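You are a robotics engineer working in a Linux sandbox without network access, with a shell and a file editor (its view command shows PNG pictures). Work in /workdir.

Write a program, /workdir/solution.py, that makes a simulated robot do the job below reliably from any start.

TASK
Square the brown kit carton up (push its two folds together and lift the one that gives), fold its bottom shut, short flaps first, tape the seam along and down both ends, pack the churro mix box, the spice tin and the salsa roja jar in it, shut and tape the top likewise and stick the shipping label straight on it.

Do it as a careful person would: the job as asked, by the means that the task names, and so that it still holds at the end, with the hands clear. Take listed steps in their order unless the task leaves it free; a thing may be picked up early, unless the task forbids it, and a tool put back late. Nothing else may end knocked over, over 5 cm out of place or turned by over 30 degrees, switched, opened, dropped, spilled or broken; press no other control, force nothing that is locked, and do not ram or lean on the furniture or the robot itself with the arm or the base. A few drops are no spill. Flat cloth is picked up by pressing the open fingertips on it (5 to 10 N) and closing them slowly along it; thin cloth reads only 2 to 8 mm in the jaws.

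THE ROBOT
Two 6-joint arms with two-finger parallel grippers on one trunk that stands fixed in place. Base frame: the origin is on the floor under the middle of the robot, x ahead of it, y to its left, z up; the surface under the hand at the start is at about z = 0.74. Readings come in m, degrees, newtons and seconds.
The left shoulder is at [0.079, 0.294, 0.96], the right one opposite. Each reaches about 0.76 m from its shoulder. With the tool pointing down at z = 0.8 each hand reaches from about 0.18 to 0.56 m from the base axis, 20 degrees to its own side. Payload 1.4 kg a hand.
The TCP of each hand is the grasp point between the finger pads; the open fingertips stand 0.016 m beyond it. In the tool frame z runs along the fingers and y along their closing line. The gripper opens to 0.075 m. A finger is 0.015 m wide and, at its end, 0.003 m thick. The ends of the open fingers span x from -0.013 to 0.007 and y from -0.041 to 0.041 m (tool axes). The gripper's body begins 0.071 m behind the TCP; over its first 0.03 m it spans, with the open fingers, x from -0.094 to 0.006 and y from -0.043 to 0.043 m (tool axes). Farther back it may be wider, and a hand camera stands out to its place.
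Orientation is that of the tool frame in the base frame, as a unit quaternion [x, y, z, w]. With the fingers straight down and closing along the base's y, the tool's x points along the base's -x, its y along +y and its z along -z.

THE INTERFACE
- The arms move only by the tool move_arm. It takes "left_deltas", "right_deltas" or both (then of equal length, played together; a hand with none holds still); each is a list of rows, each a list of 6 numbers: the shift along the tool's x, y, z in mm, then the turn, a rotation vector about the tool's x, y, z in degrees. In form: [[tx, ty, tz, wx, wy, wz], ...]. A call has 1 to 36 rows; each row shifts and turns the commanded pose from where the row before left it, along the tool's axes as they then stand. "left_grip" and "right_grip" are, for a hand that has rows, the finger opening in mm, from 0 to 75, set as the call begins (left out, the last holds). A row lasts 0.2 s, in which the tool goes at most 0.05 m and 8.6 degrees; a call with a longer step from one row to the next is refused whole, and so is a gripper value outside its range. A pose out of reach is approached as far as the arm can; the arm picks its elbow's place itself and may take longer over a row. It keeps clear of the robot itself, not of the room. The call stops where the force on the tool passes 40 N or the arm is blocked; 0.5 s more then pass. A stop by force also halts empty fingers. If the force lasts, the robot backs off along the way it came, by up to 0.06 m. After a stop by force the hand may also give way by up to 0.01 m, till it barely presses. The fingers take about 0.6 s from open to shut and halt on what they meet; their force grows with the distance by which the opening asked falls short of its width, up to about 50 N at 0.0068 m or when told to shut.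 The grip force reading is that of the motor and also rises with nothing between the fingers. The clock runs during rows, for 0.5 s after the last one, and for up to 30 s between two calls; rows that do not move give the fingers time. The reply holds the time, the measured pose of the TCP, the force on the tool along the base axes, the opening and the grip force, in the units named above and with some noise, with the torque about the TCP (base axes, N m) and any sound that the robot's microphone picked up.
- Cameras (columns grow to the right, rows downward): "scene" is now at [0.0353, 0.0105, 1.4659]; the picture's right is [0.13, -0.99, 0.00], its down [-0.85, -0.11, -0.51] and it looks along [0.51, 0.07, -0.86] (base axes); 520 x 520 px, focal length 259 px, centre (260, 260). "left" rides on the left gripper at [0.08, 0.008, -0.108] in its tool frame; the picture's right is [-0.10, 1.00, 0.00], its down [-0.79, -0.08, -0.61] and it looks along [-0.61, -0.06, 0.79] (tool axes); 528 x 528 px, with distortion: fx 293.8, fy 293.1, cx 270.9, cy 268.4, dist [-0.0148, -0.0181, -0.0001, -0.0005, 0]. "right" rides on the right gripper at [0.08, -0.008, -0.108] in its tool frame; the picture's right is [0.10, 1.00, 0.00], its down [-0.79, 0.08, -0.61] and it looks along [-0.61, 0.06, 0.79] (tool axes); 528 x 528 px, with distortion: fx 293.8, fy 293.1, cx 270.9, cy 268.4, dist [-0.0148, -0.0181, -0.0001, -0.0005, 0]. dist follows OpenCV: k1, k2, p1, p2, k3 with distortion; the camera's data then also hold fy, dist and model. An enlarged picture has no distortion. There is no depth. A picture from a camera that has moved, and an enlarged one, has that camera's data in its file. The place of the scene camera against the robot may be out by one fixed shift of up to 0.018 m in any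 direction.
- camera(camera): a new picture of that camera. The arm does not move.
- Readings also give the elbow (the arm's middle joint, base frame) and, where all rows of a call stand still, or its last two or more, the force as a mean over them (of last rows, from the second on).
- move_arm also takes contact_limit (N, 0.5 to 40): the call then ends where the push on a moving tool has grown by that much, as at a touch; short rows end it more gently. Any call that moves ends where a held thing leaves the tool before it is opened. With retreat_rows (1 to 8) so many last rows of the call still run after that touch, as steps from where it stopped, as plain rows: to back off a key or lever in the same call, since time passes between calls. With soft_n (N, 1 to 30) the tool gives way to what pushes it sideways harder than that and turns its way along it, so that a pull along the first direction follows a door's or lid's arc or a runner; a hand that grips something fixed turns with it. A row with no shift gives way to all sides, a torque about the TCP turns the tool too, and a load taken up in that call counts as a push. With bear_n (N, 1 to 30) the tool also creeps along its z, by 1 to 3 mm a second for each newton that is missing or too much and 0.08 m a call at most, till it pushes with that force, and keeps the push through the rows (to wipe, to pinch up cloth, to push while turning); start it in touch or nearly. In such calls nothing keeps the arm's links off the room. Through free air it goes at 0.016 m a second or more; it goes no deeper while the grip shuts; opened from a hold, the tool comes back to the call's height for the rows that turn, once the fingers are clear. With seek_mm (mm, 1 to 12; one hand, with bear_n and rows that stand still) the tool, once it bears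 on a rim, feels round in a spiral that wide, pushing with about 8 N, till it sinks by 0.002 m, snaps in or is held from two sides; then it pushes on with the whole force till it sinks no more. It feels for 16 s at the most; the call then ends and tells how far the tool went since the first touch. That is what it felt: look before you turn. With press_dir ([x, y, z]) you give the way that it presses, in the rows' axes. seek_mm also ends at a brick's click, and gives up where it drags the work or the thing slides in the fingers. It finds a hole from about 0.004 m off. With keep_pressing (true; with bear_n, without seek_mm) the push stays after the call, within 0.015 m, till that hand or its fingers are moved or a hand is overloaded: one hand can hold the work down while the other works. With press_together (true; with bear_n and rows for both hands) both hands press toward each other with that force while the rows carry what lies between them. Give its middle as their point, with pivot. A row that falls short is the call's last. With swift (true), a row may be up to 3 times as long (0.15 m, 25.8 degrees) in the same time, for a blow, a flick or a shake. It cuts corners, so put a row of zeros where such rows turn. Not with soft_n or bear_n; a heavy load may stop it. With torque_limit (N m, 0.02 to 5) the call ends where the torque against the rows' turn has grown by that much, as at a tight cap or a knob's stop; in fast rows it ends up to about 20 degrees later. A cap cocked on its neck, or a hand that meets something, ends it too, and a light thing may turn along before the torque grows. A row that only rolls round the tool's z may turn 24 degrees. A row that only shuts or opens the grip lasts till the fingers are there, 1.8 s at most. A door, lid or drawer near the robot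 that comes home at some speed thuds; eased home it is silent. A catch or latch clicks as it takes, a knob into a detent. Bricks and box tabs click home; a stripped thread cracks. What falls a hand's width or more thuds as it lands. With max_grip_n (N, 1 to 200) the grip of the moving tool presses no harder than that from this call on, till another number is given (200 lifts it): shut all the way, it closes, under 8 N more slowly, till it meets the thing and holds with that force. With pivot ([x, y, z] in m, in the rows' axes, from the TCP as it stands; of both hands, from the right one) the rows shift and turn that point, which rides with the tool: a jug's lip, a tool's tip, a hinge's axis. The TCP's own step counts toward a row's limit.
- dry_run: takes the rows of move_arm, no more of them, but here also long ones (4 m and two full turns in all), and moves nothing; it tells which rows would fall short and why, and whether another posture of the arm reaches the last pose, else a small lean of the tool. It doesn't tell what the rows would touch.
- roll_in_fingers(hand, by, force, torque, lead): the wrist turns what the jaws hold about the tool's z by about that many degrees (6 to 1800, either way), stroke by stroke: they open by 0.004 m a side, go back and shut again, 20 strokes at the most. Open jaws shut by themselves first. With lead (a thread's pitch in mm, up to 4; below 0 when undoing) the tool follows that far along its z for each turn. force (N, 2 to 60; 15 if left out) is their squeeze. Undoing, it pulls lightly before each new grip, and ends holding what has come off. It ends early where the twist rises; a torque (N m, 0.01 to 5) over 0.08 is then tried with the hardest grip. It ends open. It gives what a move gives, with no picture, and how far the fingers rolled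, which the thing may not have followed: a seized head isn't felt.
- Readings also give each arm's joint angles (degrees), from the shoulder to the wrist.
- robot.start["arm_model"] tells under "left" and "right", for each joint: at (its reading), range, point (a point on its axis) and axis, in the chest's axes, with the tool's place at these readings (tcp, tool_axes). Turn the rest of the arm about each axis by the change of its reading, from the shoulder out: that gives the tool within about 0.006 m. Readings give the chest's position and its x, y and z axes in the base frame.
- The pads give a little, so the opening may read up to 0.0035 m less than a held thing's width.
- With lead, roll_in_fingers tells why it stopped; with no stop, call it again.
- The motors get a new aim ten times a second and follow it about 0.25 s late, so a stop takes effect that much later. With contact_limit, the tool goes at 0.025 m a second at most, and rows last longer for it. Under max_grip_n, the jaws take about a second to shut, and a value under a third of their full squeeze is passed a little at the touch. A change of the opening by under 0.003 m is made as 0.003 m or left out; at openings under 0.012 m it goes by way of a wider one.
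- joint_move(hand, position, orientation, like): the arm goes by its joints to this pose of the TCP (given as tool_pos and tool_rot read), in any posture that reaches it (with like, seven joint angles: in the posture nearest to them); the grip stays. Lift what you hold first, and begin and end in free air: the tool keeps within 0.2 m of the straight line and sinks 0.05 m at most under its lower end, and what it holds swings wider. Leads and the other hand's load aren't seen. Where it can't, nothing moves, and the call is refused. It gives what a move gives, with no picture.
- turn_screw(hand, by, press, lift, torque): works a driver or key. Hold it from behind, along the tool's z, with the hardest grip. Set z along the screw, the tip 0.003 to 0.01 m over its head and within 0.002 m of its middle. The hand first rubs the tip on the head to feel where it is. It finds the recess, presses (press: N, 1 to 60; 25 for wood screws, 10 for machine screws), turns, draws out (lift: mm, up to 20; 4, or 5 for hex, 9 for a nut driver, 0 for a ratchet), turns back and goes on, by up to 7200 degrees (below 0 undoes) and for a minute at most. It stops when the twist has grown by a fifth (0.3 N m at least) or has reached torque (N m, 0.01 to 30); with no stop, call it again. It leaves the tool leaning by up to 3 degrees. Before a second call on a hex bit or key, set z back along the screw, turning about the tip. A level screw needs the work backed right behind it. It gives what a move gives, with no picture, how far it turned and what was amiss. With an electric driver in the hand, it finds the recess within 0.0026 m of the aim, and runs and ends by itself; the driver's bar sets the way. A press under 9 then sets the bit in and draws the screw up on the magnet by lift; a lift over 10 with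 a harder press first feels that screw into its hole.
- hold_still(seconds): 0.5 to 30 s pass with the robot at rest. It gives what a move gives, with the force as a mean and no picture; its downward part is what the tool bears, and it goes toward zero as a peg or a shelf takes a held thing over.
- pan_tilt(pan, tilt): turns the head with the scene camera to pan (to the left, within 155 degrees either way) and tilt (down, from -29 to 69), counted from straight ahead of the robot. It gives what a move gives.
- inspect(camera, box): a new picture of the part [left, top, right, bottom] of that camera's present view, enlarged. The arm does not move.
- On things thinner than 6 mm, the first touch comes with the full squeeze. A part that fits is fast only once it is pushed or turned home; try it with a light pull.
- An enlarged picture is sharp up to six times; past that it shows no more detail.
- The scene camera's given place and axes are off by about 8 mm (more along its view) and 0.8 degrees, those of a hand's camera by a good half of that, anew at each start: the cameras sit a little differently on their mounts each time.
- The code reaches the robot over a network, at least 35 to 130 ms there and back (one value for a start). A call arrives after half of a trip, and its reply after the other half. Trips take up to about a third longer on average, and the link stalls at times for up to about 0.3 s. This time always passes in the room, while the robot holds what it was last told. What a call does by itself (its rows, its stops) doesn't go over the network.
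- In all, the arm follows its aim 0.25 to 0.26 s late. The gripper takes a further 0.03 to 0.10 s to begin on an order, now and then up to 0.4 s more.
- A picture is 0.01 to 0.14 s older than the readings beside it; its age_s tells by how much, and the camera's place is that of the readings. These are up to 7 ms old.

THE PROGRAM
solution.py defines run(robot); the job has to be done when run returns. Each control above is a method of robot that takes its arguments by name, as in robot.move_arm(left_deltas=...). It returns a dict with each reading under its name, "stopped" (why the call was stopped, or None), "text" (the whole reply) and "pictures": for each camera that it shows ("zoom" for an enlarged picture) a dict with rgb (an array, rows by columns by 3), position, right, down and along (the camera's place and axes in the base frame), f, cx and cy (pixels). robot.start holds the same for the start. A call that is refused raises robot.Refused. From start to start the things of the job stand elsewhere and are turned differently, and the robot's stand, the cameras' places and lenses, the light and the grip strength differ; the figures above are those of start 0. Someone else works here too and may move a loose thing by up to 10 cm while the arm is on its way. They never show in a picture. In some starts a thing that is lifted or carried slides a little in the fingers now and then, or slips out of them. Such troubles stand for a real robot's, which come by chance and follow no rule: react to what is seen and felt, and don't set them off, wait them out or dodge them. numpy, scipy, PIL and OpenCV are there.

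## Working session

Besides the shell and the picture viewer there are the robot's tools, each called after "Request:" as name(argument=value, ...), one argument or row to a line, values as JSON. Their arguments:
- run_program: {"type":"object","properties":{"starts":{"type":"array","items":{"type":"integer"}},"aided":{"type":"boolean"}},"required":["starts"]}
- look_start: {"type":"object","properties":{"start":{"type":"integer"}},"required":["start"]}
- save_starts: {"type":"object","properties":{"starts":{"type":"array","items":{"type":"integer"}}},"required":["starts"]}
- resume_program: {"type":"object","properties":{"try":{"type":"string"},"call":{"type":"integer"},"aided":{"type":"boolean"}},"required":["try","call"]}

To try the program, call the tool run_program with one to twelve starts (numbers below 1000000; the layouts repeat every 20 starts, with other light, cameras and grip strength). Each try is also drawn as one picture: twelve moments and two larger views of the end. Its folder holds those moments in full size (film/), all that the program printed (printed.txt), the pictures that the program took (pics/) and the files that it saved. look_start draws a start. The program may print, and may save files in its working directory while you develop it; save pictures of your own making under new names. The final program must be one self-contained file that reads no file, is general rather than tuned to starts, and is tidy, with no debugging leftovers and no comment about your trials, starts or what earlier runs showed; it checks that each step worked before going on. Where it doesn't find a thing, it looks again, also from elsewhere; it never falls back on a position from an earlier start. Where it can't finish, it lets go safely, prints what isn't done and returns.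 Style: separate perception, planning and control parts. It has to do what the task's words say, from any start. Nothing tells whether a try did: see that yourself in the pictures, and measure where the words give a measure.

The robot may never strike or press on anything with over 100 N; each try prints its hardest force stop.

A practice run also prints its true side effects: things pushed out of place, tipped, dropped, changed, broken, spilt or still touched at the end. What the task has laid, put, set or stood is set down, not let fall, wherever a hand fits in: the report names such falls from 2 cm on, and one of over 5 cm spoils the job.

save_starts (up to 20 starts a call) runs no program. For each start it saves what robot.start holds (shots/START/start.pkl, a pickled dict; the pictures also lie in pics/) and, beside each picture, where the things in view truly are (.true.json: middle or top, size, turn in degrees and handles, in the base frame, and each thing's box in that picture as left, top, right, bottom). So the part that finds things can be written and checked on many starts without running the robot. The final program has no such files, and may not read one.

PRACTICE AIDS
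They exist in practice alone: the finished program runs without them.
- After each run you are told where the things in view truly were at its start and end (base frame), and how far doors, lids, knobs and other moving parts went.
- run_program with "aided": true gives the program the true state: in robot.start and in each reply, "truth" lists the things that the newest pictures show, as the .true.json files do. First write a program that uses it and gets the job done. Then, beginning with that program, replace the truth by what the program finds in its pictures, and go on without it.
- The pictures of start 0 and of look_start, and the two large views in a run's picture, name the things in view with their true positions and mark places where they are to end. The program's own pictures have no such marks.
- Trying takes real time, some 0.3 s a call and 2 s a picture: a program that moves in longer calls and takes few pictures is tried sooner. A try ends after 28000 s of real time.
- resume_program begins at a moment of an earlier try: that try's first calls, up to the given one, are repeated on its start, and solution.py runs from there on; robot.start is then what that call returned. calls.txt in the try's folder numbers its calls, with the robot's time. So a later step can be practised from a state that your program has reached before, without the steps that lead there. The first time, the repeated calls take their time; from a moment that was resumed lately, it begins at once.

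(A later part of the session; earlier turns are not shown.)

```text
truly, parts that move: brown kit carton front bottom flap turns from 90 (shut) to 0 (open) degrees: 0 at the start, -1.5 to 90.4 on the way, 90 at the end; brown kit carton left bottom flap turns from 90 (shut) to 0 (open) degrees: 0 at the start, -0.5 to 151 on the way, 89.7 at the end; brown kit carton back bottom flap turns from 90 (shut) to 0 (open) degrees: 0 at the start, -11.2 to 90.4 on the way, 90 at the end; brown kit carton left wall turns from 90 (shut) to 0 (open) degrees: 2 at the start, 2 to 135 on the way, 87.9 at the end; brown kit carton back wall turns from 90 (shut) to 0 (open) degrees: 178 at the start, 45 to 178 on the way, 92.1 at the end; brown kit carton front top flap turns from 90 (shut) to 0 (open) degrees: 0 at the start, -12.9 to 90.4 on the way, 90.3 at the end; brown kit carton left top flap turns from 90 (shut) to 0 (open) degrees: 0 at the start, -1.2 to 153.9 on the way, 92.6 at the end; brown kit carton back top flap turns from 90 (shut) to 0 (open) degrees: 0 at the start, -2.2 to 90.4 on the way, 90.3 at the end

start 55: the program ran to its end; ended at 868 s after 547 calls; force stops 0; side effects: none; picture: runs/069_start55/film.png
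truly, at the start (base frame, m): brown kit carton middle [0.521, -0.097, 0.742], turned -78.0 degrees; churro mix box middle [0.412, 0.131, 0.759], turned 161.0 degrees; brown kit carton inside top [0.477, -0.105, 0.818], turned -78.0 degrees; spice tin middle [0.328, -0.004, 0.756], turned 58.0 degrees; salsa roja jar middle [0.371, 0.331, 0.76], turned -150.0 degrees; shipping label middle [0.504, 0.276, 0.815], turned -87.0 degrees; brown kit carton left bottom flap middle [0.431, -0.079, 0.748], turned to 0.0 degrees (shut 90.0, open 0.0); brown kit carton front bottom flap middle [0.434, -0.114, 0.742], turned to 0.0 degrees (shut 90.0, open 0.0); label feeder middle [0.53, 0.277, 0.777], turned -87.0 degrees; brown kit carton left wall middle [0.514, -0.062, 0.748], turned to 2.0 degrees (shut 90.0, open 0.0); brown kit carton back bottom flap middle [0.464, -0.261, 0.751], turned to 0.0 degrees (shut 90.0, open 0.0); brown kit carton back wall middle [0.551, -0.243, 0.751], turned to 178.0 degrees (shut 90.0, open 0.0); brown kit carton left top flap middle [0.597, -0.045, 0.748], turned to 0.0 degrees (shut 90.0, open 0.0); brown kit carton front top flap middle [0.608, -0.079, 0.742], turned to 0.0 degrees (shut 90.0, open 0.0); brown kit carton back top flap middle [0.638, -0.226, 0.751], turned to 0.0 degrees (shut 90.0, open 0.0)
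truly, at the end (base frame, m): brown kit carton middle [0.528, -0.144, 0.792], turned -89.0 degrees; shipping label middle [0.421, -0.141, 0.845], turned -177.0 degrees; red tape gun middle [0.493, -0.499, 0.769], turned 30.0 degrees; folded teal t-shirt middle [0.476, 0.738, 0.791], turned -90.0 degrees; folded teal t-shirt middle [0.478, 0.745, 0.771], turned -89.0 degrees; brown kit carton right wall middle [0.452, -0.256, 0.792], turned to 90.4 degrees (shut 90.0, open 0.0); brown kit carton right top flap middle [0.452, -0.218, 0.839], turned to 90.0 degrees (shut 90.0, open 0.0); folded teal t-shirt middle [0.466, 0.739, 0.75], turned -91.0 degrees
truly, parts that move: brown kit carton left bottom flap turns from 90 (shut) to 0 (open) degrees: 0 at the start, -0.9 to 151.1 on the way, 89.7 at the end; brown kit carton front bottom flap turns from 90 (shut) to 0 (open) degrees: 0 at the start, -1.8 to 90.3 on the way, 90 at the end; brown kit carton left wall turns from 90 (shut) to 0 (open) degrees: 2 at the start, 2 to 135 on the way, 90.4 at the end; brown kit carton back bottom flap turns from 90 (shut) to 0 (open) degrees: 0 at the start, -11 to 90.4 on the way, 90 at the end; brown kit carton back wall turns from 90 (shut) to 0 (open) degrees: 178 at the start, 45 to 178 on the way, 89.6 at the end; brown kit carton left top flap turns from 90 (shut) to 0 (open) degrees: 0 at the start, -0.8 to 134.4 on the way, 90 at the end; brown kit carton front top flap turns from 90 (shut) to 0 (open) degrees: 0 at the start, -11.8 to 90.3 on the way, 90.2 at the end; brown kit carton back top flap turns from 90 (shut) to 0 (open) degrees: 0 at the start, -1.7 to 90.3 on the way, 90.3 at the end

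start 48: the program ran to its end; ended at 955 s after 590 calls; force stops 1, the hardest at 40 N; side effects: none; picture: runs/069_start48/film.png
truly, at the start (base frame, m): churro mix box middle [0.463, -0.071, 0.759], turned 16.0 degrees; brown kit carton inside top [0.47, -0.25, 0.818], turned -91.0 degrees; spice tin middle [0.481, 0.07, 0.756], turned -80.0 degrees; salsa roja jar middle [0.322, -0.052, 0.76], turned 94.0 degrees; shipping label middle [0.595, -0.052, 0.815], turned -89.0 degrees; brown kit carton front bottom flap middle [0.426, -0.25, 0.742], turned to 0.0 degrees (shut 90.0, open 0.0); brown kit carton left bottom flap middle [0.43, -0.215, 0.748], turned to 0.0 degrees (shut 90.0, open 0.0); folded teal t-shirt middle [0.476, 0.538, 0.791], turned -90.0 degrees; brown kit carton back bottom flap middle [0.424, -0.4, 0.751], turned to 0.0 degrees (shut 90.0, open 0.0); folded teal t-shirt middle [0.478, 0.545, 0.771], turned -89.0 degrees; folded teal t-shirt middle [0.466, 0.539, 0.75], turned -91.0 degrees; brown kit carton left wall middle [0.515, -0.215, 0.748], turned to 2.0 degrees (shut 90.0, open 0.0); brown kit carton back wall middle [0.513, -0.4, 0.751], turned to 178.0 degrees (shut 90.0, open 0.0); brown kit carton left top flap middle [0.6, -0.216, 0.748], turned to 0.0 degrees (shut 90.0, open 0.0); brown kit carton front top flap middle [0.603, -0.251, 0.742], turned to 0.0 degrees (shut 90.0, open 0.0); brown kit carton back top flap middle [0.602, -0.401, 0.751], turned to 0.0 degrees (shut 90.0, open 0.0)
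truly, at the end (base frame, m): brown kit carton middle [0.523, -0.217, 0.792], turned -76.0 degrees; shipping label middle [0.415, -0.25, 0.845], turned -166.0 degrees; folded teal t-shirt middle [0.476, 0.538, 0.791], turned -90.0 degrees; folded teal t-shirt middle [0.478, 0.545, 0.771], turned -89.0 degrees; folded teal t-shirt middle [0.466, 0.539, 0.75], turned -91.0 degrees; brown kit carton right top flap middle [0.465, -0.309, 0.839], turned to 90.0 degrees (shut 90.0, open 0.0); brown kit carton back top flap middle [0.412, -0.249, 0.843], turned to 90.3 degrees (shut 90.0, open 0.0); brown kit carton back wall middle [0.375, -0.258, 0.792], turned to 91.6 degrees (shut 90.0, open 0.0); red tape gun middle [0.468, -0.618, 0.769], turned 1.0 degrees; brown kit carton right wall middle [0.475, -0.346, 0.792], turned to 88.4 degrees (shut 90.0, open 0.0); brown kit carton front top flap middle [0.486, -0.226, 0.843], turned to 90.3 degrees (shut 90.0, open 0.0)
truly, parts that move: brown kit carton front bottom flap turns from 90 (shut) to 0 (open) degrees: 0 at the start, -2.8 to 90.4 on the way, 90 at the end; brown kit carton left bottom flap turns from 90 (shut) to 0 (open) degrees: 0 at the start, -0.9 to 151.5 on the way, 89.7 at the end; brown kit carton back bottom flap turns from 90 (shut) to 0 (open) degrees: 0 at the start, -11.1 to 90.4 on the way, 90 at the end; brown kit carton left wall turns from 90 (shut) to 0 (open) degrees: 2 at the start, 2 to 135 on the way, 88.4 at the end; brown kit carton back wall turns from 90 (shut) to 0 (open) degrees: 178 at the start, 45 to 178 on the way, 91.6 at the end; brown kit carton left top flap turns from 90 (shut) to 0 (open) degrees: 0 at the start, 0 to 152.5 on the way, 91.7 at the end; brown kit carton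 front top flap turns from 90 (shut) to 0 (open) degrees: 0 at the start, -10.4 to 90.4 on the way, 90.3 at the end; brown kit carton back top flap turns from 90 (shut) to 0 (open) degrees: 0 at the start, -6.6 to 90.4 on the way, 90.3 at the end

start 58: the program ran to its end; ended at 919 s after 582 calls; force stops 0; side effects: none; picture: runs/069_start58/film.png
truly, at the start (base frame, m): churro mix box middle [0.471, 0.006, 0.759], turned -125.0 degrees; brown kit carton inside top [0.469, -0.237, 0.818], turned -89.0 degrees; spice tin middle [0.329, -0.042, 0.756], turned -69.0 degrees; salsa roja jar middle [0.477, 0.128, 0.76], turned 176.0 degrees; shipping label middle [0.619, 0.025, 0.815], turned -70.0 degrees; brown kit carton left bottom flap middle [0.427, -0.203, 0.748], turned to 0.0 degrees (shut 90.0, open 0.0); brown kit carton front bottom flap middle [0.424, -0.238, 0.742], turned to 0.0 degrees (shut 90.0, open 0.0); brown kit carton back bottom flap middle [0.428, -0.388, 0.751], turned to 0.0 degrees (shut 90.0, open 0.0); brown kit carton left wall middle [0.512, -0.201, 0.748], turned to 2.0 degrees (shut 90.0, open 0.0); brown kit carton back wall middle [0.517, -0.386, 0.751], turned to 178.0 degrees (shut 90.0, open 0.0); folded teal t-shirt middle [0.476, 0.588, 0.791], turned -90.0 degrees; folded teal t-shirt middle [0.478, 0.595, 0.771], turned -89.0 degrees; brown kit carton left top flap middle [0.597, -0.199, 0.748], turned to 0.0 degrees (shut 90.0, open 0.0); brown kit carton front top flap middle [0.602, -0.234, 0.742], turned to 0.0 degrees (shut 90.0, open 0.0); folded teal t-shirt middle [0.466, 0.589, 0.75], turned -91.0 degrees; brown kit carton back top flap middle [0.605, -0.384, 0.751], turned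 to 0.0 degrees (shut 90.0, open 0.0)
truly, at the end (base frame, m): brown kit carton middle [0.461, -0.226, 0.792], turned -87.0 degrees; shipping label middle [0.341, -0.236, 0.845], turned -177.0 degrees; brown kit carton right top flap middle [0.387, -0.305, 0.839], turned to 89.9 degrees (shut 90.0, open 0.0); brown kit carton right wall middle [0.39, -0.343, 0.792], turned to 89.0 degrees (shut 90.0, open 0.0); brown kit carton back top flap middle [0.346, -0.234, 0.843], turned to 90.2 degrees (shut 90.0, open 0.0); folded teal t-shirt middle [0.476, 0.588, 0.791], turned -90.0 degrees; brown kit carton back wall middle [0.308, -0.236, 0.792], turned to 91.0 degrees (shut 90.0, open 0.0); folded teal t-shirt middle [0.478, 0.595, 0.771], turned -89.0 degrees; folded teal t-shirt middle [0.466, 0.589, 0.75], turned -91.0 degrees; brown kit carton front top flap middle [0.423, -0.228, 0.843], turned to 90.2 degrees (shut 90.0, open 0.0); red tape gun middle [0.478, -0.67, 0.769], turned 24.0 degrees; brown kit carton left top flap middle [0.382, -0.158, 0.839], turned to 89.9 degrees (shut 90.0, open 0.0)
truly, parts that move: brown kit carton left bottom flap turns from 90 (shut) to 0 (open) degrees: 0 at the start, -1.2 to 158.6 on the way, 89.7 at the end; brown kit carton front bottom flap turns from 90 (shut) to 0 (open) degrees: 0 at the start, -1.9 to 90.6 on the way, 90 at the end; brown kit carton back bottom flap turns from 90 (shut) to 0 (open) degrees: 0 at the start, -11.7 to 90.6 on the way, 90 at the end; brown kit carton left wall turns from 90 (shut) to 0 (open) degrees: 2 at the start, 2 to 135 on the way, 89 at the end; brown kit carton back wall turns from 90 (shut) to 0 (open) degrees: 178 at the start, 45 to 178 on the way, 91 at the end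; brown kit carton left top flap turns from 90 (shut) to 0 (open) degrees: 0 at the start, -1.1 to 148.8 on the way, 89.9 at the end; brown kit carton front top flap turns from 90 (shut) to 0 (open) degrees: 0 at the start, -8.9 to 90.3 on the way, 90.2 at the end; brown kit carton back top flap turns from 90 (shut) to 0 (open) degrees: 0 at the start, -3.2 to 90.3 on the way, 90.2 at the end

start 51: the program ran to its end; ended at 1741 s after 1368 calls; force stops 0; side effects: none; picture: runs/069_start51/film.png
truly, at the start (base frame, m): brown kit carton middle [0.517, -0.198, 0.742], turned -106.0 degrees; churro mix box middle [0.493, 0.223, 0.759], turned -29.0 degrees; brown kit carton inside top [0.474, -0.186, 0.818], turned -106.0 degrees; spice tin middle [0.515, 0.047, 0.756], turned -58.0 degrees; salsa roja jar middle [0.389, -0.048, 0.76], turned -86.0 degrees; shipping label middle [0.648, 0.03, 0.815], turned -74.0 degrees; brown kit carton back bottom flap middle [0.391, -0.318, 0.751], turned to 0.0 degrees (shut 90.0, open 0.0); brown kit carton front bottom flap middle [0.432, -0.174, 0.742], turned to 0.0 degrees (shut 90.0, open 0.0); brown kit carton left bottom flap middle [0.445, -0.141, 0.748], turned to 0.0 degrees (shut 90.0, open 0.0); brown kit carton back wall middle [0.477, -0.342, 0.751], turned to 178.0 degrees (shut 90.0, open 0.0); brown kit carton left wall middle [0.527, -0.164, 0.748], turned to 2.0 degrees (shut 90.0, open 0.0); folded teal t-shirt middle [0.526, 0.588, 0.791], turned -90.0 degrees; folded teal t-shirt middle [0.528, 0.595, 0.771], turned -89.0 degrees; brown kit carton back top flap middle [0.563, -0.366, 0.751], turned to 0.0 degrees (shut 90.0, open 0.0); folded teal t-shirt middle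 [0.516, 0.589, 0.75], turned -91.0 degrees; brown kit carton front top flap middle [0.603, -0.221, 0.742], turned to 0.0 degrees (shut 90.0, open 0.0)
truly, at the end (base frame, m): brown kit carton middle [0.551, -0.128, 0.792], turned -91.0 degrees; spice tin middle [0.511, -0.195, 0.763], turned -84.0 degrees; salsa roja jar middle [0.512, -0.12, 0.764], turned 36.0 degrees; shipping label middle [0.648, 0.031, 0.815], turned -74.0 degrees; folded teal t-shirt middle [0.526, 0.588, 0.791], turned -90.0 degrees; folded teal t-shirt middle [0.528, 0.595, 0.771], turned -89.0 degrees; folded teal t-shirt middle [0.516, 0.589, 0.75], turned -91.0 degrees; red tape gun middle [0.554, -0.577, 0.769], turned 4.0 degrees; brown kit carton right wall middle [0.473, -0.242, 0.792], turned to 87.5 degrees (shut 90.0, open 0.0); brown kit carton right top flap middle [0.472, -0.204, 0.84], turned to 88.8 degrees (shut 90.0, open 0.0)
truly, parts that move: brown kit carton back bottom flap turns from 90 (shut) to 0 (open) degrees: 0 at the start, -9.8 to 90.4 on the way, 90 at the end; brown kit carton front bottom flap turns from 90 (shut) to 0 (open) degrees: 0 at the start, -1.8 to 90.4 on the way, 90 at the end; brown kit carton left bottom flap turns from 90 (shut) to 0 (open) degrees: 0 at the start, -1.1 to 150.3 on the way, 89.7 at the end; brown kit carton back wall turns from 90 (shut) to 0 (open) degrees: 178 at the start, 45 to 178 on the way, 92.5 at the end; brown kit carton left wall turns from 90 (shut) to 0 (open) degrees: 2 at the start, 2 to 135 on the way, 87.5 at the end; brown kit carton back top flap turns from 90 (shut) to 0 (open) degrees: 0 at the start, -3.2 to 90.3 on the way, 53.2 at the end; brown kit carton front top flap turns from 90 (shut)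 to 0 (open) degrees: 0 at the start, -3.5 to 90.3 on the way, 53.2 at the end; brown kit carton right bottom flap turns from 90 (shut) to 0 (open) degrees: -0 at the start, -0 to 160.8 on the way, 89.9 at the end

start 59: the program ran to its end; ended at 820 s after 499 calls; force stops 0; side effects: none; picture: runs/069_start59/film.png
truly, at the start (base frame, m): brown kit carton middle [0.433, -0.093, 0.742], turned -79.0 degrees; churro mix box middle [0.362, 0.206, 0.759], turned 82.0 degrees; brown kit carton inside top [0.389, -0.102, 0.818], turned -79.0 degrees; spice tin middle [0.42, 0.36, 0.756], turned -111.0 degrees; salsa roja jar middle [0.578, 0.046, 0.76], turned -90.0 degrees; shipping label middle [0.558, 0.185, 0.815], turned -77.0 degrees; brown kit carton left bottom flap middle [0.343, -0.075, 0.748], turned to 0.0 degrees (shut 90.0, open 0.0); brown kit carton front bottom flap middle [0.346, -0.11, 0.742], turned to 0.0 degrees (shut 90.0, open 0.0); brown kit carton left wall middle [0.427, -0.059, 0.748], turned to 2.0 degrees (shut 90.0, open 0.0); brown kit carton back bottom flap middle [0.374, -0.257, 0.751], turned to 0.0 degrees (shut 90.0, open 0.0); brown kit carton back wall middle [0.461, -0.241, 0.751], turned to 178.0 degrees (shut 90.0, open 0.0); brown kit carton left top flap middle [0.51, -0.043, 0.748], turned to 0.0 degrees (shut 90.0, open 0.0); brown kit carton front top flap middle [0.52, -0.077, 0.742], turned to 0.0 degrees (shut 90.0, open 0.0); label feeder middle [0.584, 0.191, 0.777], turned -77.0 degrees; brown kit carton back top flap middle [0.548, -0.224, 0.751], turned to 0.0 degrees (shut 90.0, open 0.0)
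truly, at the end (base frame, m): brown kit carton middle [0.518, -0.132, 0.792], turned -86.0 degrees; shipping label middle [0.473, -0.137, 0.845], turned -176.0 degrees; red tape gun middle [0.457, -0.496, 0.769], turned 3.0 degrees; folded teal t-shirt middle [0.426, 0.738, 0.791], turned -90.0 degrees; folded teal t-shirt middle [0.428, 0.745, 0.771], turned -89.0 degrees; folded teal t-shirt middle [0.416, 0.739, 0.75], turned -91.0 degrees; brown kit carton right wall middle [0.448, -0.249, 0.792], turned to 89.1 degrees (shut 90.0, open 0.0); brown kit carton right top flap middle [0.446, -0.211, 0.839], turned to 91.0 degrees (shut 90.0, open 0.0)
truly, parts that move: brown kit carton left bottom flap turns from 90 (shut) to 0 (open) degrees: 0 at the start, -0.9 to 151.3 on the way, 89.7 at the end; brown kit carton front bottom flap turns from 90 (shut) to 0 (open) degrees: 0 at the start, -0.6 to 90.5 on the way, 90 at the end; brown kit carton left wall turns from 90 (shut) to 0 (open) degrees: 2 at the start, 2 to 135 on the way, 89.1 at the end; brown kit carton back bottom flap turns from 90 (shut) to 0 (open) degrees: 0 at the start, -10.9 to 90.5 on the way, 90 at the end; brown kit carton back wall turns from 90 (shut) to 0 (open) degrees: 178 at the start, 45 to 178 on the way, 90.9 at the end; brown kit carton left top flap turns from 90 (shut) to 0 (open) degrees: 0 at the start, -0.3 to 154.4 on the way, 92.9 at the end; brown kit carton front top flap turns from 90 (shut) to 0 (open) degrees: 0 at the start, -11.2 to 90.5 on the way, 90.4 at the end; brown kit carton back top flap turns from 90 (shut) to 0 (open) degrees: 0 at the start, -1 to 90.5 on the way, 90.4 at the end
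```

```bash
cd /workdir && for s in 40 44 46 49 50 52 53 55 48 58 51 59; do echo "== $s"; grep -E "FAIL|DONE (3|8|9|10)|!stopped" runs/069_start$s/log.txt | cut -c1-200 | head -20; cat runs/069_start$s/printed.txt | tail -3 | cut -c1-200; done
```

```text
== 40
[204 359s] DONE 3 shutting and taping its bottom
[268 462s] FAIL pack/pick_for_packing/take/stroke the robot is in its own way
[280 471s] FAIL pack/pick_for_packing/take/stroke the robot is in its own way
[292 479s] FAIL pack/pick_for_packing/take/stroke the robot is in its own way
[304 488s] FAIL pack/pick_for_packing/take/stroke the robot is in its own way
[316 496s] FAIL pack/pick_for_packing/take/stroke the robot is in its own way
[328 505s] FAIL pack/pick_for_packing/take/stroke the robot is in its own way
[340 514s] FAIL pack/pick_for_packing/take/stroke the robot is in its own way
  !stopped move_arm stopped in row 14 (right hand): the held thing left the tool; the commanded pose is now the measured one
[352 531s] FAIL put/travel/drive/halt stopped in row 14 (right hand): the held thing left the tool; the commanded pose is now the measured one
== 44
[52 110s] FAIL _run_code/whole/square_up/square the carton does not stay square
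[73 154s] FAIL _run_code/whole/square_up/square the carton does not stay square
[94 226s] FAIL _run_code/whole/square_up/square the carton does not stay square
[115 271s] FAIL _run_code/whole/square_up/square the carton does not stay square
[275 553s] DONE 3 shutting and taping its bottom
[507 929s] DONE 8 shutting and taping its top
[553 986s] DONE 9 sticking the label on
[568 1004s] DONE 10 putting the tape gun back
== 46
[271 436s] DONE 3 shutting and taping its bottom
[514 804s] DONE 8 shutting and taping its top
[559 860s] DONE 9 sticking the label on
[574 878s] DONE 10 putting the tape gun back
== 49
[209 362s] DONE 3 shutting and taping its bottom
[438 727s] DONE 8 shutting and taping its top
[483 783s] DONE 9 sticking the label on
[498 800s] DONE 10 putting the tape gun back
== 50
[64 105s] FAIL whole/square_up/slide_flat/stroke the robot is in its own way
[279 430s] DONE 3 shutting and taping its bottom
[514 797s] DONE 8 shutting and taping its top
[559 851s] DONE 9 sticking the label on
[574 869s] DONE 10 putting the tape gun back
== 52
[239 374s] DONE 3 shutting and taping its bottom
  !stopped move_arm stopped in row 1 (left hand): the held thing left the tool; the commanded pose is now the measured one
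[248 390s] FAIL take/stroke/drive/halt stopped in row 1 (left hand): the held thing left the tool; the commanded pose is now the measured one
[493 750s] DONE 8 shutting and taping its top
[543 835s] DONE 9 sticking the label on
[558 851s] DONE 10 putting the tape gun back
== 53
[211 348s] DONE 3 shutting and taping its bottom
[448 707s] DONE 8 shutting and taping its top
[489 760s] DONE 9 sticking the label on
[504 780s] DONE 10 putting the tape gun back
== 55
[230 385s] DONE 3 shutting and taping its bottom
[364 621s] FAIL whole/seal/shut_long_flaps/fold the fingers have slipped off a long flap
[476 775s] DONE 8 shutting and taping its top
[521 833s] DONE 9 sticking the label on
[536 850s] DONE 10 putting the tape gun back
== 48
[77 132s] FAIL carry/put/travel/reaching a pose is out of the right arm's reach
  !stopped move_arm stopped in row 1 (right hand): the held thing left the tool; the commanded pose is now the measured one
[78 133s] FAIL relax/stroke/drive/halt stopped in row 1 (right hand): the held thing left the tool; the commanded pose is now the measured one
[82 140s] FAIL whole/recover/let_go/put the tape gun has slipped out of the fingers
[198 338s] FAIL whole/seal/shut_long_flaps/fold the fingers have slipped off a long flap
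[287 477s] DONE 3 shutting and taping its bottom
[508 845s] DONE 8 shutting and taping its top
  !stopped move_arm stopped in row 23 (right hand): the force on the tool passed its limit at 40 N (the readings are from after the stop); the commanded pose is now the measured one
[556 917s] FAIL lay_label/stroke/drive/halt stopped in row 23 (right hand): the force on the tool passed its limit at 40 N (the readings are from after th
[564 921s] DONE 9 sticking the label on
[579 938s] DONE 10 putting the tape gun back
== 58
[267 424s] DONE 3 shutting and taping its bottom
[505 792s] DONE 8 shutting and taping its top
[556 886s] DONE 9 sticking the label on
[571 902s] DONE 10 putting the tape gun back
== 51
  !stopped move_arm stopped in row 2 (right hand): the arm was blocked; the commanded pose is now the measured one
[234 366s] FAIL bear/stroke/drive/halt stopped in row 2 (right hand): the arm was blocked; the commanded pose is now the measured one
  !stopped move_arm stopped in row 2 (right hand): the arm was blocked; the commanded pose is now the measured one
  !stopped move_arm stopped in row 4 (left hand): the arm was blocked (hand on something outside); the commanded pose is now the measured one
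[346 492s] FAIL bear/stroke/drive/halt stopped in row 4 (left hand): the arm was blocked (hand on something outside); the commanded pose is now the m
  !stopped move_arm stopped in row 2 (right hand): the arm was blocked; the commanded pose is now the measured one
[500 673s] DONE 3 shutting and taping its bottom
  !stopped move_arm stopped in row 9 (right hand): the arm was blocked; the commanded pose is now the measured one
[703 978s] FAIL glide/stroke/drive/halt stopped in row 9 (right hand): the arm was blocked; the commanded pose is now the measured one
  !stopped move_arm stopped in row 9 (right hand): the arm was blocked; the commanded pose is now the measured one
[803 1093s] FAIL glide/stroke/drive/halt stopped in row 9 (right hand): the arm was blocked; the commanded pose is now the measured one
  !stopped move_arm stopped in row 9 (right hand): the arm was blocked; the commanded pose is now the measured one
[892 1199s] FAIL glide/stroke/drive/halt stopped in row 9 (right hand): the arm was blocked; the commanded pose is now the measured one
  !stopped move_arm stopped in row 9 (right hand): the arm was blocked; the commanded pose is now the measured one
[984 1306s] FAIL glide/stroke/drive/halt stopped in row 9 (right hand): the arm was blocked; the commanded pose is now the measured one
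  !stopped move_arm stopped in row 9 (right hand): the arm was blocked; the commanded pose is now the measured one
[1086 1424s] FAIL glide/stroke/drive/halt stopped in row 9 (right hand): the arm was blocked; the commanded pose is now the measured one
  !stopped move_arm stopped in row 9 (right hand): the arm was blocked; the commanded pose is now the measured one
[1178 1530s] FAIL glide/stroke/drive/halt stopped in row 9 (right hand): the arm was blocked; the commanded pose is now the measured one
  !stopped move_arm stopped in row 9 (right hand): the arm was blocked; the commanded pose is now the measured one
== 59
[206 353s] DONE 3 shutting and taping its bottom
[432 726s] DONE 8 shutting and taping its top
[473 783s] DONE 9 sticking the label on
[488 802s] DONE 10 putting the tape gun back
```

```bash
cd /workdir && cat src/80_job.py
```

```text
# ======================================================================================
# Control: the steps of the job
# ======================================================================================

ATTEMPTS = 7


def in_step(steps):
    """From a list of aims for both hands to a list for each hand."""
    return {hand: [step[hand] for step in steps] for hand in HANDS}


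def leaning_into(T, push, slack):
    """A fingertip that pushes sideways stays behind its reading by the slack of the wrist."""
    return shifted(T, slack * push * [1, 1, 0])


class Job(Bench):
    def __init__(self, robot):
        super().__init__(robot)
        self.places = None
        self.creased = False  # whether the upper short flaps stay level
        self.taped = 0  # how many parts of the tape's way are done
        self.labelled = False

    def fixtures(self):
        return self.room.without("carton", GUN, *GOODS)

    def weight(self):
        return CARTON_WEIGHT + sum(WEIGHTS[name] for name in self.packed)

    # ---- making room ----

    def parking(self, name, swept):
        """Places for one of the goods outside the swept part; best are those that will do until it is packed."""
        start, packing = self.poses[name], Carton(self.places.packing, ON_BOTTOM)
        goals = free_places(name, start[:2, 3], self.table, self.room.without(name, "table"), swept)
        costs = effort(goals, start) - 4 * goals[:, 1, 3] + 2 * (self.places.late.room(name, goals) < .012)
        best = np.argsort(costs)[:400]
        goals, costs = goals[best], costs[best]
        if len(goals):
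            solids = self.room.without(name, "carton") + sheets(packing.faces())
            picks = packing_picks(name, goals, *plan_packing_grasps(packing, name, []), solids).max((1, 2))
            costs = costs - np.clip(picks, -.5, 1.2)
        return goals, costs

    def hemmed_in(self, name):
        """Whether the open carton will keep the left hand from one of the goods."""
        solids = self.fixtures() + sheets(Carton(self.places.packing, ON_BOTTOM).faces())
        return handling(LEFT, self.poses[name][None], grasps(name)[0], solids).max() < .3

    def clear(self, swept):
        """Moves the goods out of the swept part of the table, in whichever order works, and the gun if need be."""
        failure = None
        for name in 2 * sorted(set(GOODS) - set(self.packed), key=lambda name: -self.poses[name][1, 3]):
            if swept.room(name, self.poses[name]) < .004 or self.hemmed_in(name):
                try:
                    plan_transfer(name, self.poses[name], *self.parking(name, swept), self.room.without(name))
                except Failure as error:
                    failure = error
                    continue
                self.carry(name, lambda: self.parking(name, swept))
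        if any(swept.room(name, self.poses[name]) < -.012 for name in set(GOODS) - set(self.packed)):
            raise failure or Failure("the goods are in the way")
        if swept.hits(GUN, self.poses[GUN]):
            self.move_gun(swept)

    def handiness(self, poses):
        """The merit of taking the gun with the grasp for taping, at each of these poses."""
        solids = self.room.without(GUN, "carton") + sheets(Carton(self.places.taping, ON_FLAPS).faces())
        return handling(RIGHT, poses, TAPING_GRASP[None], solids)[:, 0]

    def move_gun(self, swept):
        """Lays the gun clear of the swept part, and handy for taping if it can."""
        def choose():
            goals = free_places(GUN, self.poses[GUN][:2, 3], self.table, self.room.without(GUN, "table"), swept, .35)
            handy, room = self.handiness(goals), self.places.late.room(GUN, goals)
            return goals, effort(goals, self.poses[GUN]) + 1.5 * (handy < .4) - np.clip(handy, -2, .8) / 2 - 15 * np.minimum(room, .02)

        self.carry(GUN, choose, [RIGHT])

    def stage_gun(self):
        for _ in range(2):
            if self.handiness(self.poses[GUN][None])[0] < .15:
                self.move_gun(Swept(cartons=[self.carton, Carton(self.places.taping, ON_FLAPS)]))

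    def return_gun(self):
        """Lays the gun where it was taken from, by way of another place if no one grasp suits both."""
        def choose():
            shifts = np.array(list(itertools.product((-.012, 0, .012), (-.012, 0, .012), (-6, 0, 6))))
            goals = [resting(GUN, *(place_of(home) + shift)) for shift in shifts]
            stops = free_places(GUN, home[:2, 3], self.table, self.room.without(GUN, "table"), Swept(), .15)
            return np.array([*goals, *stops]), np.r_[np.abs(shifts) @ [15, 15, .03], 4 + 5 * effort(stops, home)]

        home = self.homes.get(GUN)
        for _ in range(4):
            if home is None or all(gap(self.poses[GUN] @ pose(point), home @ pose(point))[0] < .03 for point in (0 * X, ROLL)):
                return
            self.carry(GUN, choose, [RIGHT])
        raise Failure("the tape gun is not back in its place")

    # ---- squaring ----

    def slide_flat(self, goal):
        """Draws the flat carton to the goal under the fingertips."""
        rig = self.rig
        strokes, width = planned(*plan_sliding(self.carton, goal, self.table, self.room.without("carton")), "reach the flat carton")
        self.rest(*set(HANDS) - set(strokes))
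        rig.travel({hand: shifted(poses[0], .03 * Z) for hand, poses in strokes.items()}, dict.fromkeys(strokes, width))
        self.expect_carton()
        for hand, poses in strokes.items():
            force = 5 * (.4 * unit(poses[-1][:3, 3] - poses[0][:3, 3]) - Z)
            strokes[hand] = [poses[0], Aim(poses[0], -5 * Z), *(Aim(T, force) for T in poses[1:]), poses[-1], shifted(poses[-1], .03 * Z)]
        rig.stroke(strokes, speed=.08)
        self.note_carton(goal)
        self.rest(*strokes)
        self.see_carton()

    def square_up(self):
        """Makes room, brings the flat carton within reach of both hands and squares it."""
        def plan(solids):
            return next(plan_squaring([self.carton.place], self.table, solids))

        if self.carton.corner > 76:
            return
        if self.places is None or self.carton.corner < 12 and self.carton.off(self.places.flat) > .03 < self.carton.off(self.places.squaring):
            self.places = Places(self.carton.but(corner=FLAT), self.table, self.fixtures(), self.room.solids[GUN])
        places = self.places
        self.clear(places.early)
        for slides in range(4):
            near = self.carton.off(places.squaring) < .025 + .01 * slides and abs(self.carton.place[2] - places.squaring[2]) < 4 + 2 * slides
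            least = min(places.squaring_score - .4 * (1 + slides) if near else np.inf, 0 if self.carton.corner > 12 else np.inf)
            styles, score = plan(self.fixtures())
            if plan(self.room.without("carton"))[1] <= least < score:
                self.clear(places.early + squaring_sweep(self.carton, styles))
            styles, score = plan(self.room.without("carton"))
            if score > least:
                return self.square(styles)
            self.slide_flat(Carton(places.squaring, corner=FLAT))
        raise Failure("the flat carton does not come to its place")

    def break_open(self, styles):
        """Feels for the table beside both folds, pushes the carton against the left fingertip and lifts the right fold."""
        rig, carton = self.rig, self.carton
        floors = dict.fromkeys(HANDS, 0.)

        def on_floor(*steps):
            return in_step([{hand: Aim(shifted(aim.T, floors[hand] * Z), aim.force, aim.at) for hand, aim in step.items()} for step in steps])

        rig.travel({hand: aim.T for hand, aim in skidding(carton, styles, .014, .04).items()}, {LEFT: 0, RIGHT: SKID})
        self.expect_carton()
        for _ in range(2):
            rig.stroke(on_floor(skidding(carton, styles, .014, 0, 0, 2.5)), speed=.08)
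            floors = {hand: np.clip(floors[hand] - rig.lag(hand)[2], -.012, .012) for hand in HANDS}
        along = carton.ground[:3, 0]
        carton = carton.but(place=carton.place - (.014 + rig.lag(LEFT) @ along) * along)
        self.note_carton(carton)
        steps = [skidding(carton, styles, 0, 0, push, 2.5) for push in (0, 5, 8, 13)]
        for step, up, push in zip(steps[2:], (.04, .05), (8, 13)):
            step[RIGHT] = fold_aim(carton, RIGHT, styles[RIGHT], .257, up, (-push, 0))
        rig.stroke(on_floor(*steps), speed=.04)

    def square(self, styles):
        """Raises the right fold and bends the corners past square until they stay so."""
        rig = self.rig
        if self.carton.corner < 12:
            self.break_open(styles)
            carton = self.carton
        else:
            carton = self.carton
            rig.travel({hand: aim.T for hand, aim in raising(carton, styles, carton.corner, 0, .02).items()}, {LEFT: 0, RIGHT: SKID})
            rig.stroke(in_step([raising(carton, styles, carton.corner, 0)]), speed=.06)
        rig.stroke(in_step([raising(carton, styles, max(corner, carton.corner), push) for corner, push in ((35, 13), (50, 9))]), speed=.06)
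        if np.linalg.norm(np.subtract(*(apply(rig.tool(hand), FOLD_TIPS[hand]) for hand in HANDS))) > .35:
            raise Failure("the carton did not open")
        rig.stroke(in_step([raising(carton, styles, *step) for step in ((70, 5), (90, 3), (112, 3), (133, 3.5))]), speed=.08)
        rig.pause(5)
        steps = [raising(carton, styles, corner, 0, .018) for corner in (115, 95, 70)]
        self.note_carton(Carton(carton.place))
        rig.stroke(in_step(steps + [{hand: backed(aim.T, .04) for hand, aim in steps[-1].items()}]), speed=.15)
        self.see_carton(*self.other_states())
        if self.carton.corner <= 76:
            raise Failure("the carton does not stay square")

    # ---- turning ----

    def turn(self, goal, angle):
        """Takes the carton by its ends, rolls it about its length and sets it down at the goal."""
        rig, start = self.rig, self.carton
        poses, lengthwise, width = planned(*plan_turning(start, goal, angle, self.room.without("carton")), "turn the carton")
        squeeze = SQUEEZE + len(self.packed)

        def aims(k, off=0., push=0., lift=0.):
            return {hand: Aim(shifted(poses[hand][k], -SIDE[hand] * off * lengthwise[k]), SIDE[hand] * push * lengthwise[k] + lift * Z)
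                    for hand in HANDS}

        rig.travel({hand: aim.T for hand, aim in aims(0, .025).items()}, {LEFT: width, RIGHT: 0})
        self.expect_carton()
        rig.stroke(in_step([aims(0), aims(0, 0, squeeze)]), speed=.06)
        if abs((rig.lag(LEFT) - rig.lag(RIGHT)) @ lengthwise[0]) > .022:
            raise Failure("the hands did not meet the carton's ends")
        rig.stroke(in_step([aims(k, 0, squeeze, self.weight() / 2) for k in range(1, len(lengthwise) - 1)] + [aims(-1, 0, squeeze)]), speed=.1)
        self.note_carton(goal)
        rig.stroke(in_step([aims(-1), aims(-1, .03)]), speed=.08)
        if not self.see_carton(*[start.but(place=goal.place)] * bool(angle)) or self.carton.stance != goal.stance:
            raise Failure("the carton did not turn")

    def grip_flap(self, hand, T):
        self.rig.stroke({hand: [T]})
        self.rig.grip({hand: 0}, max_grip_n=200)
        if not .0012 < self.rig.widths[hand] < .008:
            raise Failure("the jaws missed a flap")

    def lead(self, goal, plan, force):
        """Takes the carton by a flap and leads it to the goal, with a force for its weight or friction."""
        rig, start = self.rig, self.carton
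        hand, (*poses, entry, exit) = planned(*plan, "take the carton by a flap")
        self.rest(OTHER[hand])
        rig.travel({hand: entry}, {hand: LEADING_GAP})
        self.expect_carton()
        self.grip_flap(hand, poses[0])
        rig.stroke({hand: [*(Aim(T, force) for T in poses[1:-1]), poses[-1]]}, speed=.1)
        self.note_carton(goal)
        rig.grip({hand: LEADING_GAP})
        rig.stroke({hand: [exit, raised(hand, exit, .025)]}, speed=.2)
        if not self.see_carton(*[start.but(place=goal.place)] * (start.stance != goal.stance)) or self.carton.stance != goal.stance:
            raise Failure("the carton did not follow the hand")

    def shift(self, place, within=.02):
        """Slides the carton to a place, by a flap or else between both hands."""
        for tries in range(3):
            if self.carton.off(place) > within + .008 * tries:
                goal = self.carton.but(place=place)
                plan = plan_leading(self.carton, goal, self.room.without("carton"))
                if plan[1] > -9 or self.carton.loose and self.carton.short.min() < 80:
                    self.lead(goal, plan, self.weight() / 2 * unit(goal.T[:3, 3] - self.carton.T[:3, 3]))
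                else:
                    self.turn(goal, 0)

    def roll_up(self, handy):
        """Stands the lying carton on its far end, after sliding it to the handy place or near it if need be."""
        solids = self.room.without("carton")

        def score(place):
            goal = self.carton.but(place=place)
            leading = plan_leading(self.carton, goal, solids)[1] + .5 if goal.loose else 1
            return min(self.places.upright(goal, solids)[1], leading, 100 * clearance(surface_points(goal.faces()), .005, solids[1:]))

        if self.places.upright(self.carton, solids)[1] < -.3:
            with contextlib.suppress(NoWay):
                self.shift(max(handy + np.array([(0, 0, 0), (.02, -.04, -5), (.04, -.08, -5), (.04, 0, 0)]), key=score), .012)
        goal = self.places.upright(self.carton, solids)[0]
        self.lead(goal, plan_standing(self.carton, goal, solids), self.weight() * Z)

    def stand_up(self):
        """Stands the squared carton bottom up."""
        if self.carton.stance == LYING:
            self.square_up()
            self.roll_up(self.places.squaring + DRIFT)

    def turn_over(self):
        """Stands the carton on its taped bottom, in two quarter turns."""
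        lying = Carton(self.places.turning, short=90, long=90)
        if self.carton.stance == ON_FLAPS:
            self.clear(self.places.turning_over_sweep(self.fixtures(), self.room.solids[GUN]))
            if plan_turning(self.carton, lying, -90, self.room.without("carton"))[1] < .1:
                self.shift(lying.place, .012)
            self.turn(lying, -90)
        if self.carton.stance == LYING:
            self.roll_up(lying.place)

    # ---- folding and taping ----

    def fold(self, hand, poses, pushes, backing):
        """Folds a long flap step by step as it gives. The other hand may back the carton, and then feels how far it sways."""
        rig, other, (along, across) = self.rig, OTHER[hand], self.carton.lid[:3, :2].T
        flap, inward, last = np.equal(LONG, LONG[hand == LEFT]), unit(pushes[0] * [1, 1, 0]), len(poses) - 1
        least = 5.5 if self.carton.long[flap][0] < 5 else 2.5
        rig.stroke({hand: poses[:1], **({other: [backing]} if backing else {})})
< truncated lines 282-379 >
...he other flap's way
            rig.stroke({RIGHT: [Aim(shifted(pin.T, (beyond + .005) * across), -6 * Z)]})
        rig.stroke({LEFT: [grip], RIGHT: [pin]})
        if rig.lag(RIGHT)[2] > .018:
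            raise Failure("the fingers have slipped off a long flap")
        drift = gripped * (origin - rig.lag(LEFT)) @ across * across
        self.note_carton(self.carton.but(place=self.carton.place + drift))
        if not gripped:
            place = self.carton.place
            self.see_carton()
            drift = (self.carton.place - place) * [1, 1, 0]
            rig.travel({LEFT: shifted(grip, drift)})
        *near, above = [shifted(T, drift) for T in poses[LEFT]]
        rig.grip({LEFT: .03})
        rig.stroke({LEFT: [shifted(grip, .055 * Z + drift)]}, speed=.15)
        rig.stroke({LEFT: [raised(LEFT, above, .03), above]}, speed=.2, turning=40, openings={LEFT: 0})
        drift = drift + self.fold(LEFT, near, pushes[LEFT], pin)
        spreading = [Aim(shifted(T, drift), -force * Z) for T, force in zip(spreading, SPREADING)]
        rig.stroke({LEFT: spreading[:2], RIGHT: [pin]})
        lack = np.clip(rig.lag(LEFT) @ across, 0, .022)
        rig.stroke({LEFT: [Aim(shifted(aim.T, -lack / 2 * across), aim.force) for aim in spreading[2:]]}, openings={LEFT: HOLDING_GAP + lack})
        rig.lift_off(RIGHT)
        if abs(rig.lag(LEFT)[2]) > .012 or abs(rig.lag(LEFT) @ across) > .014:
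            raise Failure("the long flaps do not lie flat")
        self.note_carton(self.carton.but(short=90, long=90))

    def take_gun(self):
        for _ in range(3):
            self.stage_gun()
            try:
                if self.take(RIGHT, GUN, TAPING_GRASP):
                    return
            except Stopped:
                if self.rig.loads[RIGHT]:
                    raise
                self.rig.stroke({RIGHT: [backed(self.rig.tool(RIGHT), APPROACH)]}, openings={RIGHT: OPEN}, max_grip_n=200)
                self.find(GUN)
        raise Failure("the tape gun could not be picked up")

    def bring_gun(self, place):
        """Brings the roller just over a place on the tape's way; a gun that pivots meanwhile is taken anew."""
        for _ in range(3):
            self.take_gun()
            roller = Roller(self.rig, self.carton)
            self.rig.travel({RIGHT: roller.aim(*place, .035).T})
            if not self.gun_has_pivoted():
                roller.sight()
                roller.glide((*place, .01))
                return roller
            self.put(RIGHT, self.poses[GUN])
        raise Failure("the tape gun does not stay straight in the fingers")

    def measure_for_taping(self):
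        """Measures the carton with the camera of the hand that is to guide the gun."""
        seen = self.see_carton()
        carton, fit = self.sight_carton(self.carton, hand=RIGHT)
        if fit > SURE:
            self.note_carton(carton)
        elif not seen:
            raise Failure("the carton is not to be seen")

    def lay(self, roller, part, places):
        """Rolls one of the four parts of the tape on; a part that was done before makes no sound."""
        if not self.rig.aims[RIGHT].force.any():
            roller.land(*places[0])
        roller.roll(places, part < self.taped)
        self.taped = max(self.taped, part + 1)
        self.note_carton(roller.carton)

    def tape(self):
        """Runs one strip up the right wall, along the seam and down the left wall, and cuts it."""
        (wall, first_half, second_half), lid = TAPE_WAY, self.carton.lid
        last, hold = planned(*plan_taping(self.carton, self.room.without("carton")), "hold the carton against the roller")
        rig, roller = self.rig, self.bring_gun((first_half if self.taped < 2 else second_half)[0])
        if self.taped < 2:
            roller.feel(*first_half[0])
            roller.glide((*first_half[0], .014), (-END - BEND / 2, 106, .025), (-END - BEND, 110, .028), (*wall[0], .025), (*wall[0], .01))
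            self.lay(roller, 0, wall)
            roller.glide(wall[-1], (-END - BEND, 110, .01), (-END - BEND / 2, 106, .014), (*first_half[0], .012))
            self.lay(roller, 1, first_half)
            self.lift_left()
        self.lay(roller, 2, second_half)
        hold = Aim(self.carton.lid @ inv(lid) @ hold.T, hold.force)
        roller.glide(second_half[-1], (END, last, .012), (END + BEND / 2, last, .02), (END + BEND, last, .022))
        rig.travel({LEFT: shifted(hold.T, .03 * Z)}, {LEFT: 0})
        rig.stroke({LEFT: [hold.T, Aim(hold.T, hold.force * Z), hold]})
        roller.glide((END + BEND, last, .03), (BRINK, last, .025), (BRINK, last, .006))
        self.lay(roller, 3, [(BRINK, last), (TAIL, last)])
        roller.glide((TAIL, last), (TAIL + .01, last, .008))
        self.lift_left()
        roller.glide(*CUTTING)

    def lift_left(self):
        self.rig.lift_off(LEFT)
        self.rest(LEFT)

    def seal(self):
        """Folds the upper end shut, short flaps first, and tapes it."""
        if self.taped < 4:
            self.stage_gun()
            self.fold_short_flaps()
            if self.carton.off(self.places.taping) > .035 or tapability(self.carton, self.room.without("carton")) < 0:
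                with contextlib.suppress(NoWay):
                    self.shift(self.places.taping, .012)
            if self.taped < 2:
                self.shut_long_flaps()
            self.measure_for_taping()
            self.tape()
            self.put(RIGHT, self.poses[GUN])
        self.see_carton(self.carton.but(long=SPRUNG))
        self.taped = 0
        if self.carton.long.min() < 80:
            raise Failure("the tape does not hold the flaps")
        self.creased = False

    # ---- packing and labelling ----

    def pick_for_packing(self, name, beside):
        """Picks one of the goods up with a grasp that leaves room in the carton, after laying it handier if need be."""
        grips, rooms = plan_packing_grasps(self.carton, name, beside)

        def handier():
            goals = free_places(name, self.poses[name][:2, 3], self.table, self.room.without(name, "table"), Swept(cartons=[self.carton]))
            goals = goals[np.argsort(effort(goals, self.poses[name]) - 4 * goals[:, 1, 3])[:600]]
            picks = packing_picks(name, goals, grips, rooms, self.room.without(name)).max((1, 2))
            return goals[picks > -9], effort(goals[picks > -9], self.poses[name]) - picks[picks > -9]

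        for _ in range(4):
            scores = packing_picks(name, self.poses[name][None], grips, rooms, self.room.without(name))[0]
            side, k = np.unravel_index(scores.argmax(), scores.shape)
            if scores.max() <= -9:
                self.carry(name, handier)
            elif self.take(LEFT, name, symmetries(name)[side] @ grips[k]):
                self.rig.loads[LEFT].T = self.rig.loads[LEFT].T @ symmetries(name)[side]
                return grips[k]
        raise Failure(f"the {name} could not be picked up")

    def pack(self, name):
        """Sets one of the goods down on the carton's floor."""
        rig = self.rig
        if name in self.packed:
            return
        if self.carton.off(self.places.packing) > .05 or roominess(self.carton) < roominess(self.carton.but(place=self.places.packing)) - .002:
            self.shift(self.places.packing, .012)
        self.rest(RIGHT)
        beside = [s for other, T in self.packed.items() for s in thing_solids(other, self.carton.ground @ T)]
        grip = self.pick_for_packing(name, beside)
        self.see_carton()
        way = plan_packing_way(self.carton, name, grip, beside)
        rig.travel({LEFT: way[-1]})
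        self.expect_carton()
        for level, legs in ((5, way[5:4:-1]), (2, way[4:1:-1]), (0, [*way[1::-1], Aim(way[0], -1.5 * Z)])):
            rig.stroke({LEFT: legs}, speed=.09)
            if level == 2:
                rig.settle(LEFT)
            if rig.lag(LEFT)[2] < -.018:
                rig.stroke({LEFT: way[level + 1:]})
                raise Failure(f"the {name} does not go down into the carton")
        if not rig.holds(LEFT):
            raise Failure(f"the {name} has slipped out of the fingers")
        self.packed[name] = resting_in(name, inv(self.carton.ground) @ rig.tool(LEFT) @ rig.loads[LEFT].T)
        rig.loads[LEFT] = None
        rig.grip({LEFT: gripped_width(name) + .012}, max_grip_n=200)
        rig.stroke({LEFT: way[1:]}, speed=.15)

    def label_on_feeder(self):
        return self.confirm(LABEL, [self.rig.view("scene", apply(self.poses[LABEL], CORNERS * .11))], self.poses[LABEL])

    def label_on_carton(self):
        """The label's place on the carton's top, if it is there."""
        lid = self.carton.lid @ pose(BOARD * Z)
        for hand in (None, RIGHT):
            view = self.look_from(hand, lid[:3, 3]) if hand else self.rig.view("scene", apply(lid, CORNERS * [.16, .12, .02]))
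            place, fit = fit_thing([view], LABEL, self.carton.place - [0, 0, 90], (.05, .05, 15), pose((lid[2, 3] - SHAPES[LABEL][1]) * Z))
            if fit > LIKELY:
                return place_of(inv(self.carton.ground) @ planar(*place, TABLE))

    def pinch_label(self, pinch):
        """Takes the label by its overhang and lifts it; the fingers go in deeper each time that it stays behind."""
        rig, label = self.rig, self.poses[LABEL]
        rig.travel({LEFT: backed(label @ pinch, .045)}, {LEFT: PINCH_GAP})
        shift, fit = find_label_shift(rig.view(LEFT), label)
        if fit < SURE and not self.label_on_feeder():
            raise Failure("the label is not where it was")
        for deeper in (.004, .009, .014):
            at = label @ pose((fit > SURE) * shift @ label[:3, :3] * [1, .5, 1] + [0, deeper, -DROOP]) @ pinch
            rig.stroke({LEFT: [backed(at, .035)]}, speed=.08)
            rig.settle(LEFT)
            rig.stroke({LEFT: [at]}, speed=.08)
            rig.grip({LEFT: 0}, wait=.6)
            rig.stroke({LEFT: [shifted(at, .015 * Z), shifted(at, .07 * Z)]}, speed=.06)
            shift, fit = find_label_shift(rig.view(LEFT), label)
            if fit < .6:
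                return
            rig.stroke({LEFT: [backed(shifted(at, .07 * Z), .045)]}, openings={LEFT: PINCH_GAP})
        raise Failure("the fingers miss the label")

    def lay_label(self):
        """Lays the label along the seam and presses it on."""
        rig = self.rig

        def plan(carton):
            return plan_label(self.poses[LABEL], carton, self.room.without(LABEL, "carton"))

        def score(place):
            goal, solids = self.carton.but(place=place), self.room.without("carton")
            room = clearance(surface_points(goal.faces()), .02, solids[1:] + thing_solids(GUN, self.homes[GUN]))
            return min(plan(goal)[1], plan_turning(self.carton, goal, 0, solids)[1] + .5, 40 * room, .7) - self.carton.off(place)

        if plan(self.carton)[1] < .35:
            best = max(self.places.labelling, key=score)
            if score(best) > plan(self.carton)[1]:
                self.shift(best, .012)
        self.rest(*HANDS)
        if not self.label_on_feeder():
            self.find(LABEL, around(self.poses[LABEL], .13))
        pinch, held, spot, laying, taps = planned(*plan(self.carton), "stick the label on")
        self.pinch_label(pinch)
        del self.room.solids[LABEL]
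        rig.loads[LEFT] = Load(LABEL, held)
        rig.travel({LEFT: laying[0]})
        if self.label_on_feeder():
            rig.loads[LEFT] = None
            raise Failure("the fingers missed the label")
        self.expect_carton()
        rig.stroke({LEFT: laying[1:]}, speed=.05)
        rig.loads[LEFT], self.labelled = None, True
        rig.travel({RIGHT: shifted(taps[0], .03 * Z)}, {RIGHT: .04})
        rig.stroke({RIGHT: [taps[0], Aim(taps[0], -TAPPING * Z)]}, speed=.08)
        rig.grip({LEFT: .008})
        away = shifted(laying[-1], -.03 * spot[:3, 1])
        rig.stroke({LEFT: [away, raised(LEFT, away, .04)]}, speed=.05)
        self.rest(LEFT)
        for width in (.056, .016):
            rig.stroke({RIGHT: [rig.aims[RIGHT].T, shifted(rig.aims[RIGHT].T, .012 * Z)]})
            rig.grip({RIGHT: width})
            rig.stroke({RIGHT: [aim for T in taps for aim in (shifted(T, .01 * Z), T, Aim(T, -TAPPING * Z), Aim(T, -TAPPING * Z), T, shifted(T, .01 * Z))]})
            taps = taps[::-1]
        rig.stroke({RIGHT: [raised(RIGHT, taps[0], .05)]})

    def stick_label(self):
        if not self.labelled:
            self.lay_label()
        self.rest(*HANDS)
        self.see_carton()
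        place = self.label_on_carton()
        if place is None:
            self.find(LABEL, around(self.poses[LABEL], .06))
            self.labelled = False
            raise Failure("the label has stayed on the feeder")
        if abs(wrap(place[2] + 90, 180)) > 10:
            print("The label has come to lie askew.")

    # ---- the whole job ----

    def other_states(self):
        """What else the carton may look like after a step that went amiss."""
        carton = self.carton
        if carton.stance == LYING and carton.loose:
            return [carton.but(corner=corner) for corner in (FLAT, 25, 45, 65, 90)] + [Carton(carton.place, ON_FLAPS)]
        if carton.stance == LYING:
            return [Carton(carton.place, ON_BOTTOM), Carton(carton.place, ON_FLAPS, short=90, long=90)]
        states = [carton.but(long=SPRUNG if carton.long.min() > 80 else 90)] * bool(self.taped)
        if carton.loose:
            return states + [Carton(carton.place, corner=corner) for corner in (60, 90) if carton.short.max() < 20]
        return states + [Carton(carton.place, short=90, long=90)] * (not self.packed)

    def recover(self):
        if self.creased and self.taped < 2:
            self.note_carton(self.carton.but(long=np.minimum(self.carton.long, SPRUNG)))
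        self.let_go()
        if self.places:
            self.see_carton(*self.other_states())
            if self.carton.long.min() < 80:
                self.taped = min(self.taped, 1)
        for name in sorted(set(self.fallen) - set(self.packed)):
            self.retrieve(name)

    def attempt(self, step, *arguments):
        """Does a step, with a fresh look and a new beginning where it fails."""
        for tries in itertools.count(1):
            try:
                if tries > 1:
                    self.recover()
                return step(*arguments)
            except Failure:
                if tries == ATTEMPTS:
                    raise

    def steps(self):
        return [("finding the things", self.survey), ("squaring the carton", self.square_up),
                ("standing it bottom up", self.stand_up), ("shutting and taping its bottom", self.seal),
                ("turning it over", self.turn_over), *((f"packing the {name}", self.pack, name) for name in GOODS),
                ("shutting and taping its top", self.seal), ("sticking the label on", self.stick_label),
                ("putting the tape gun back", self.return_gun)]
```

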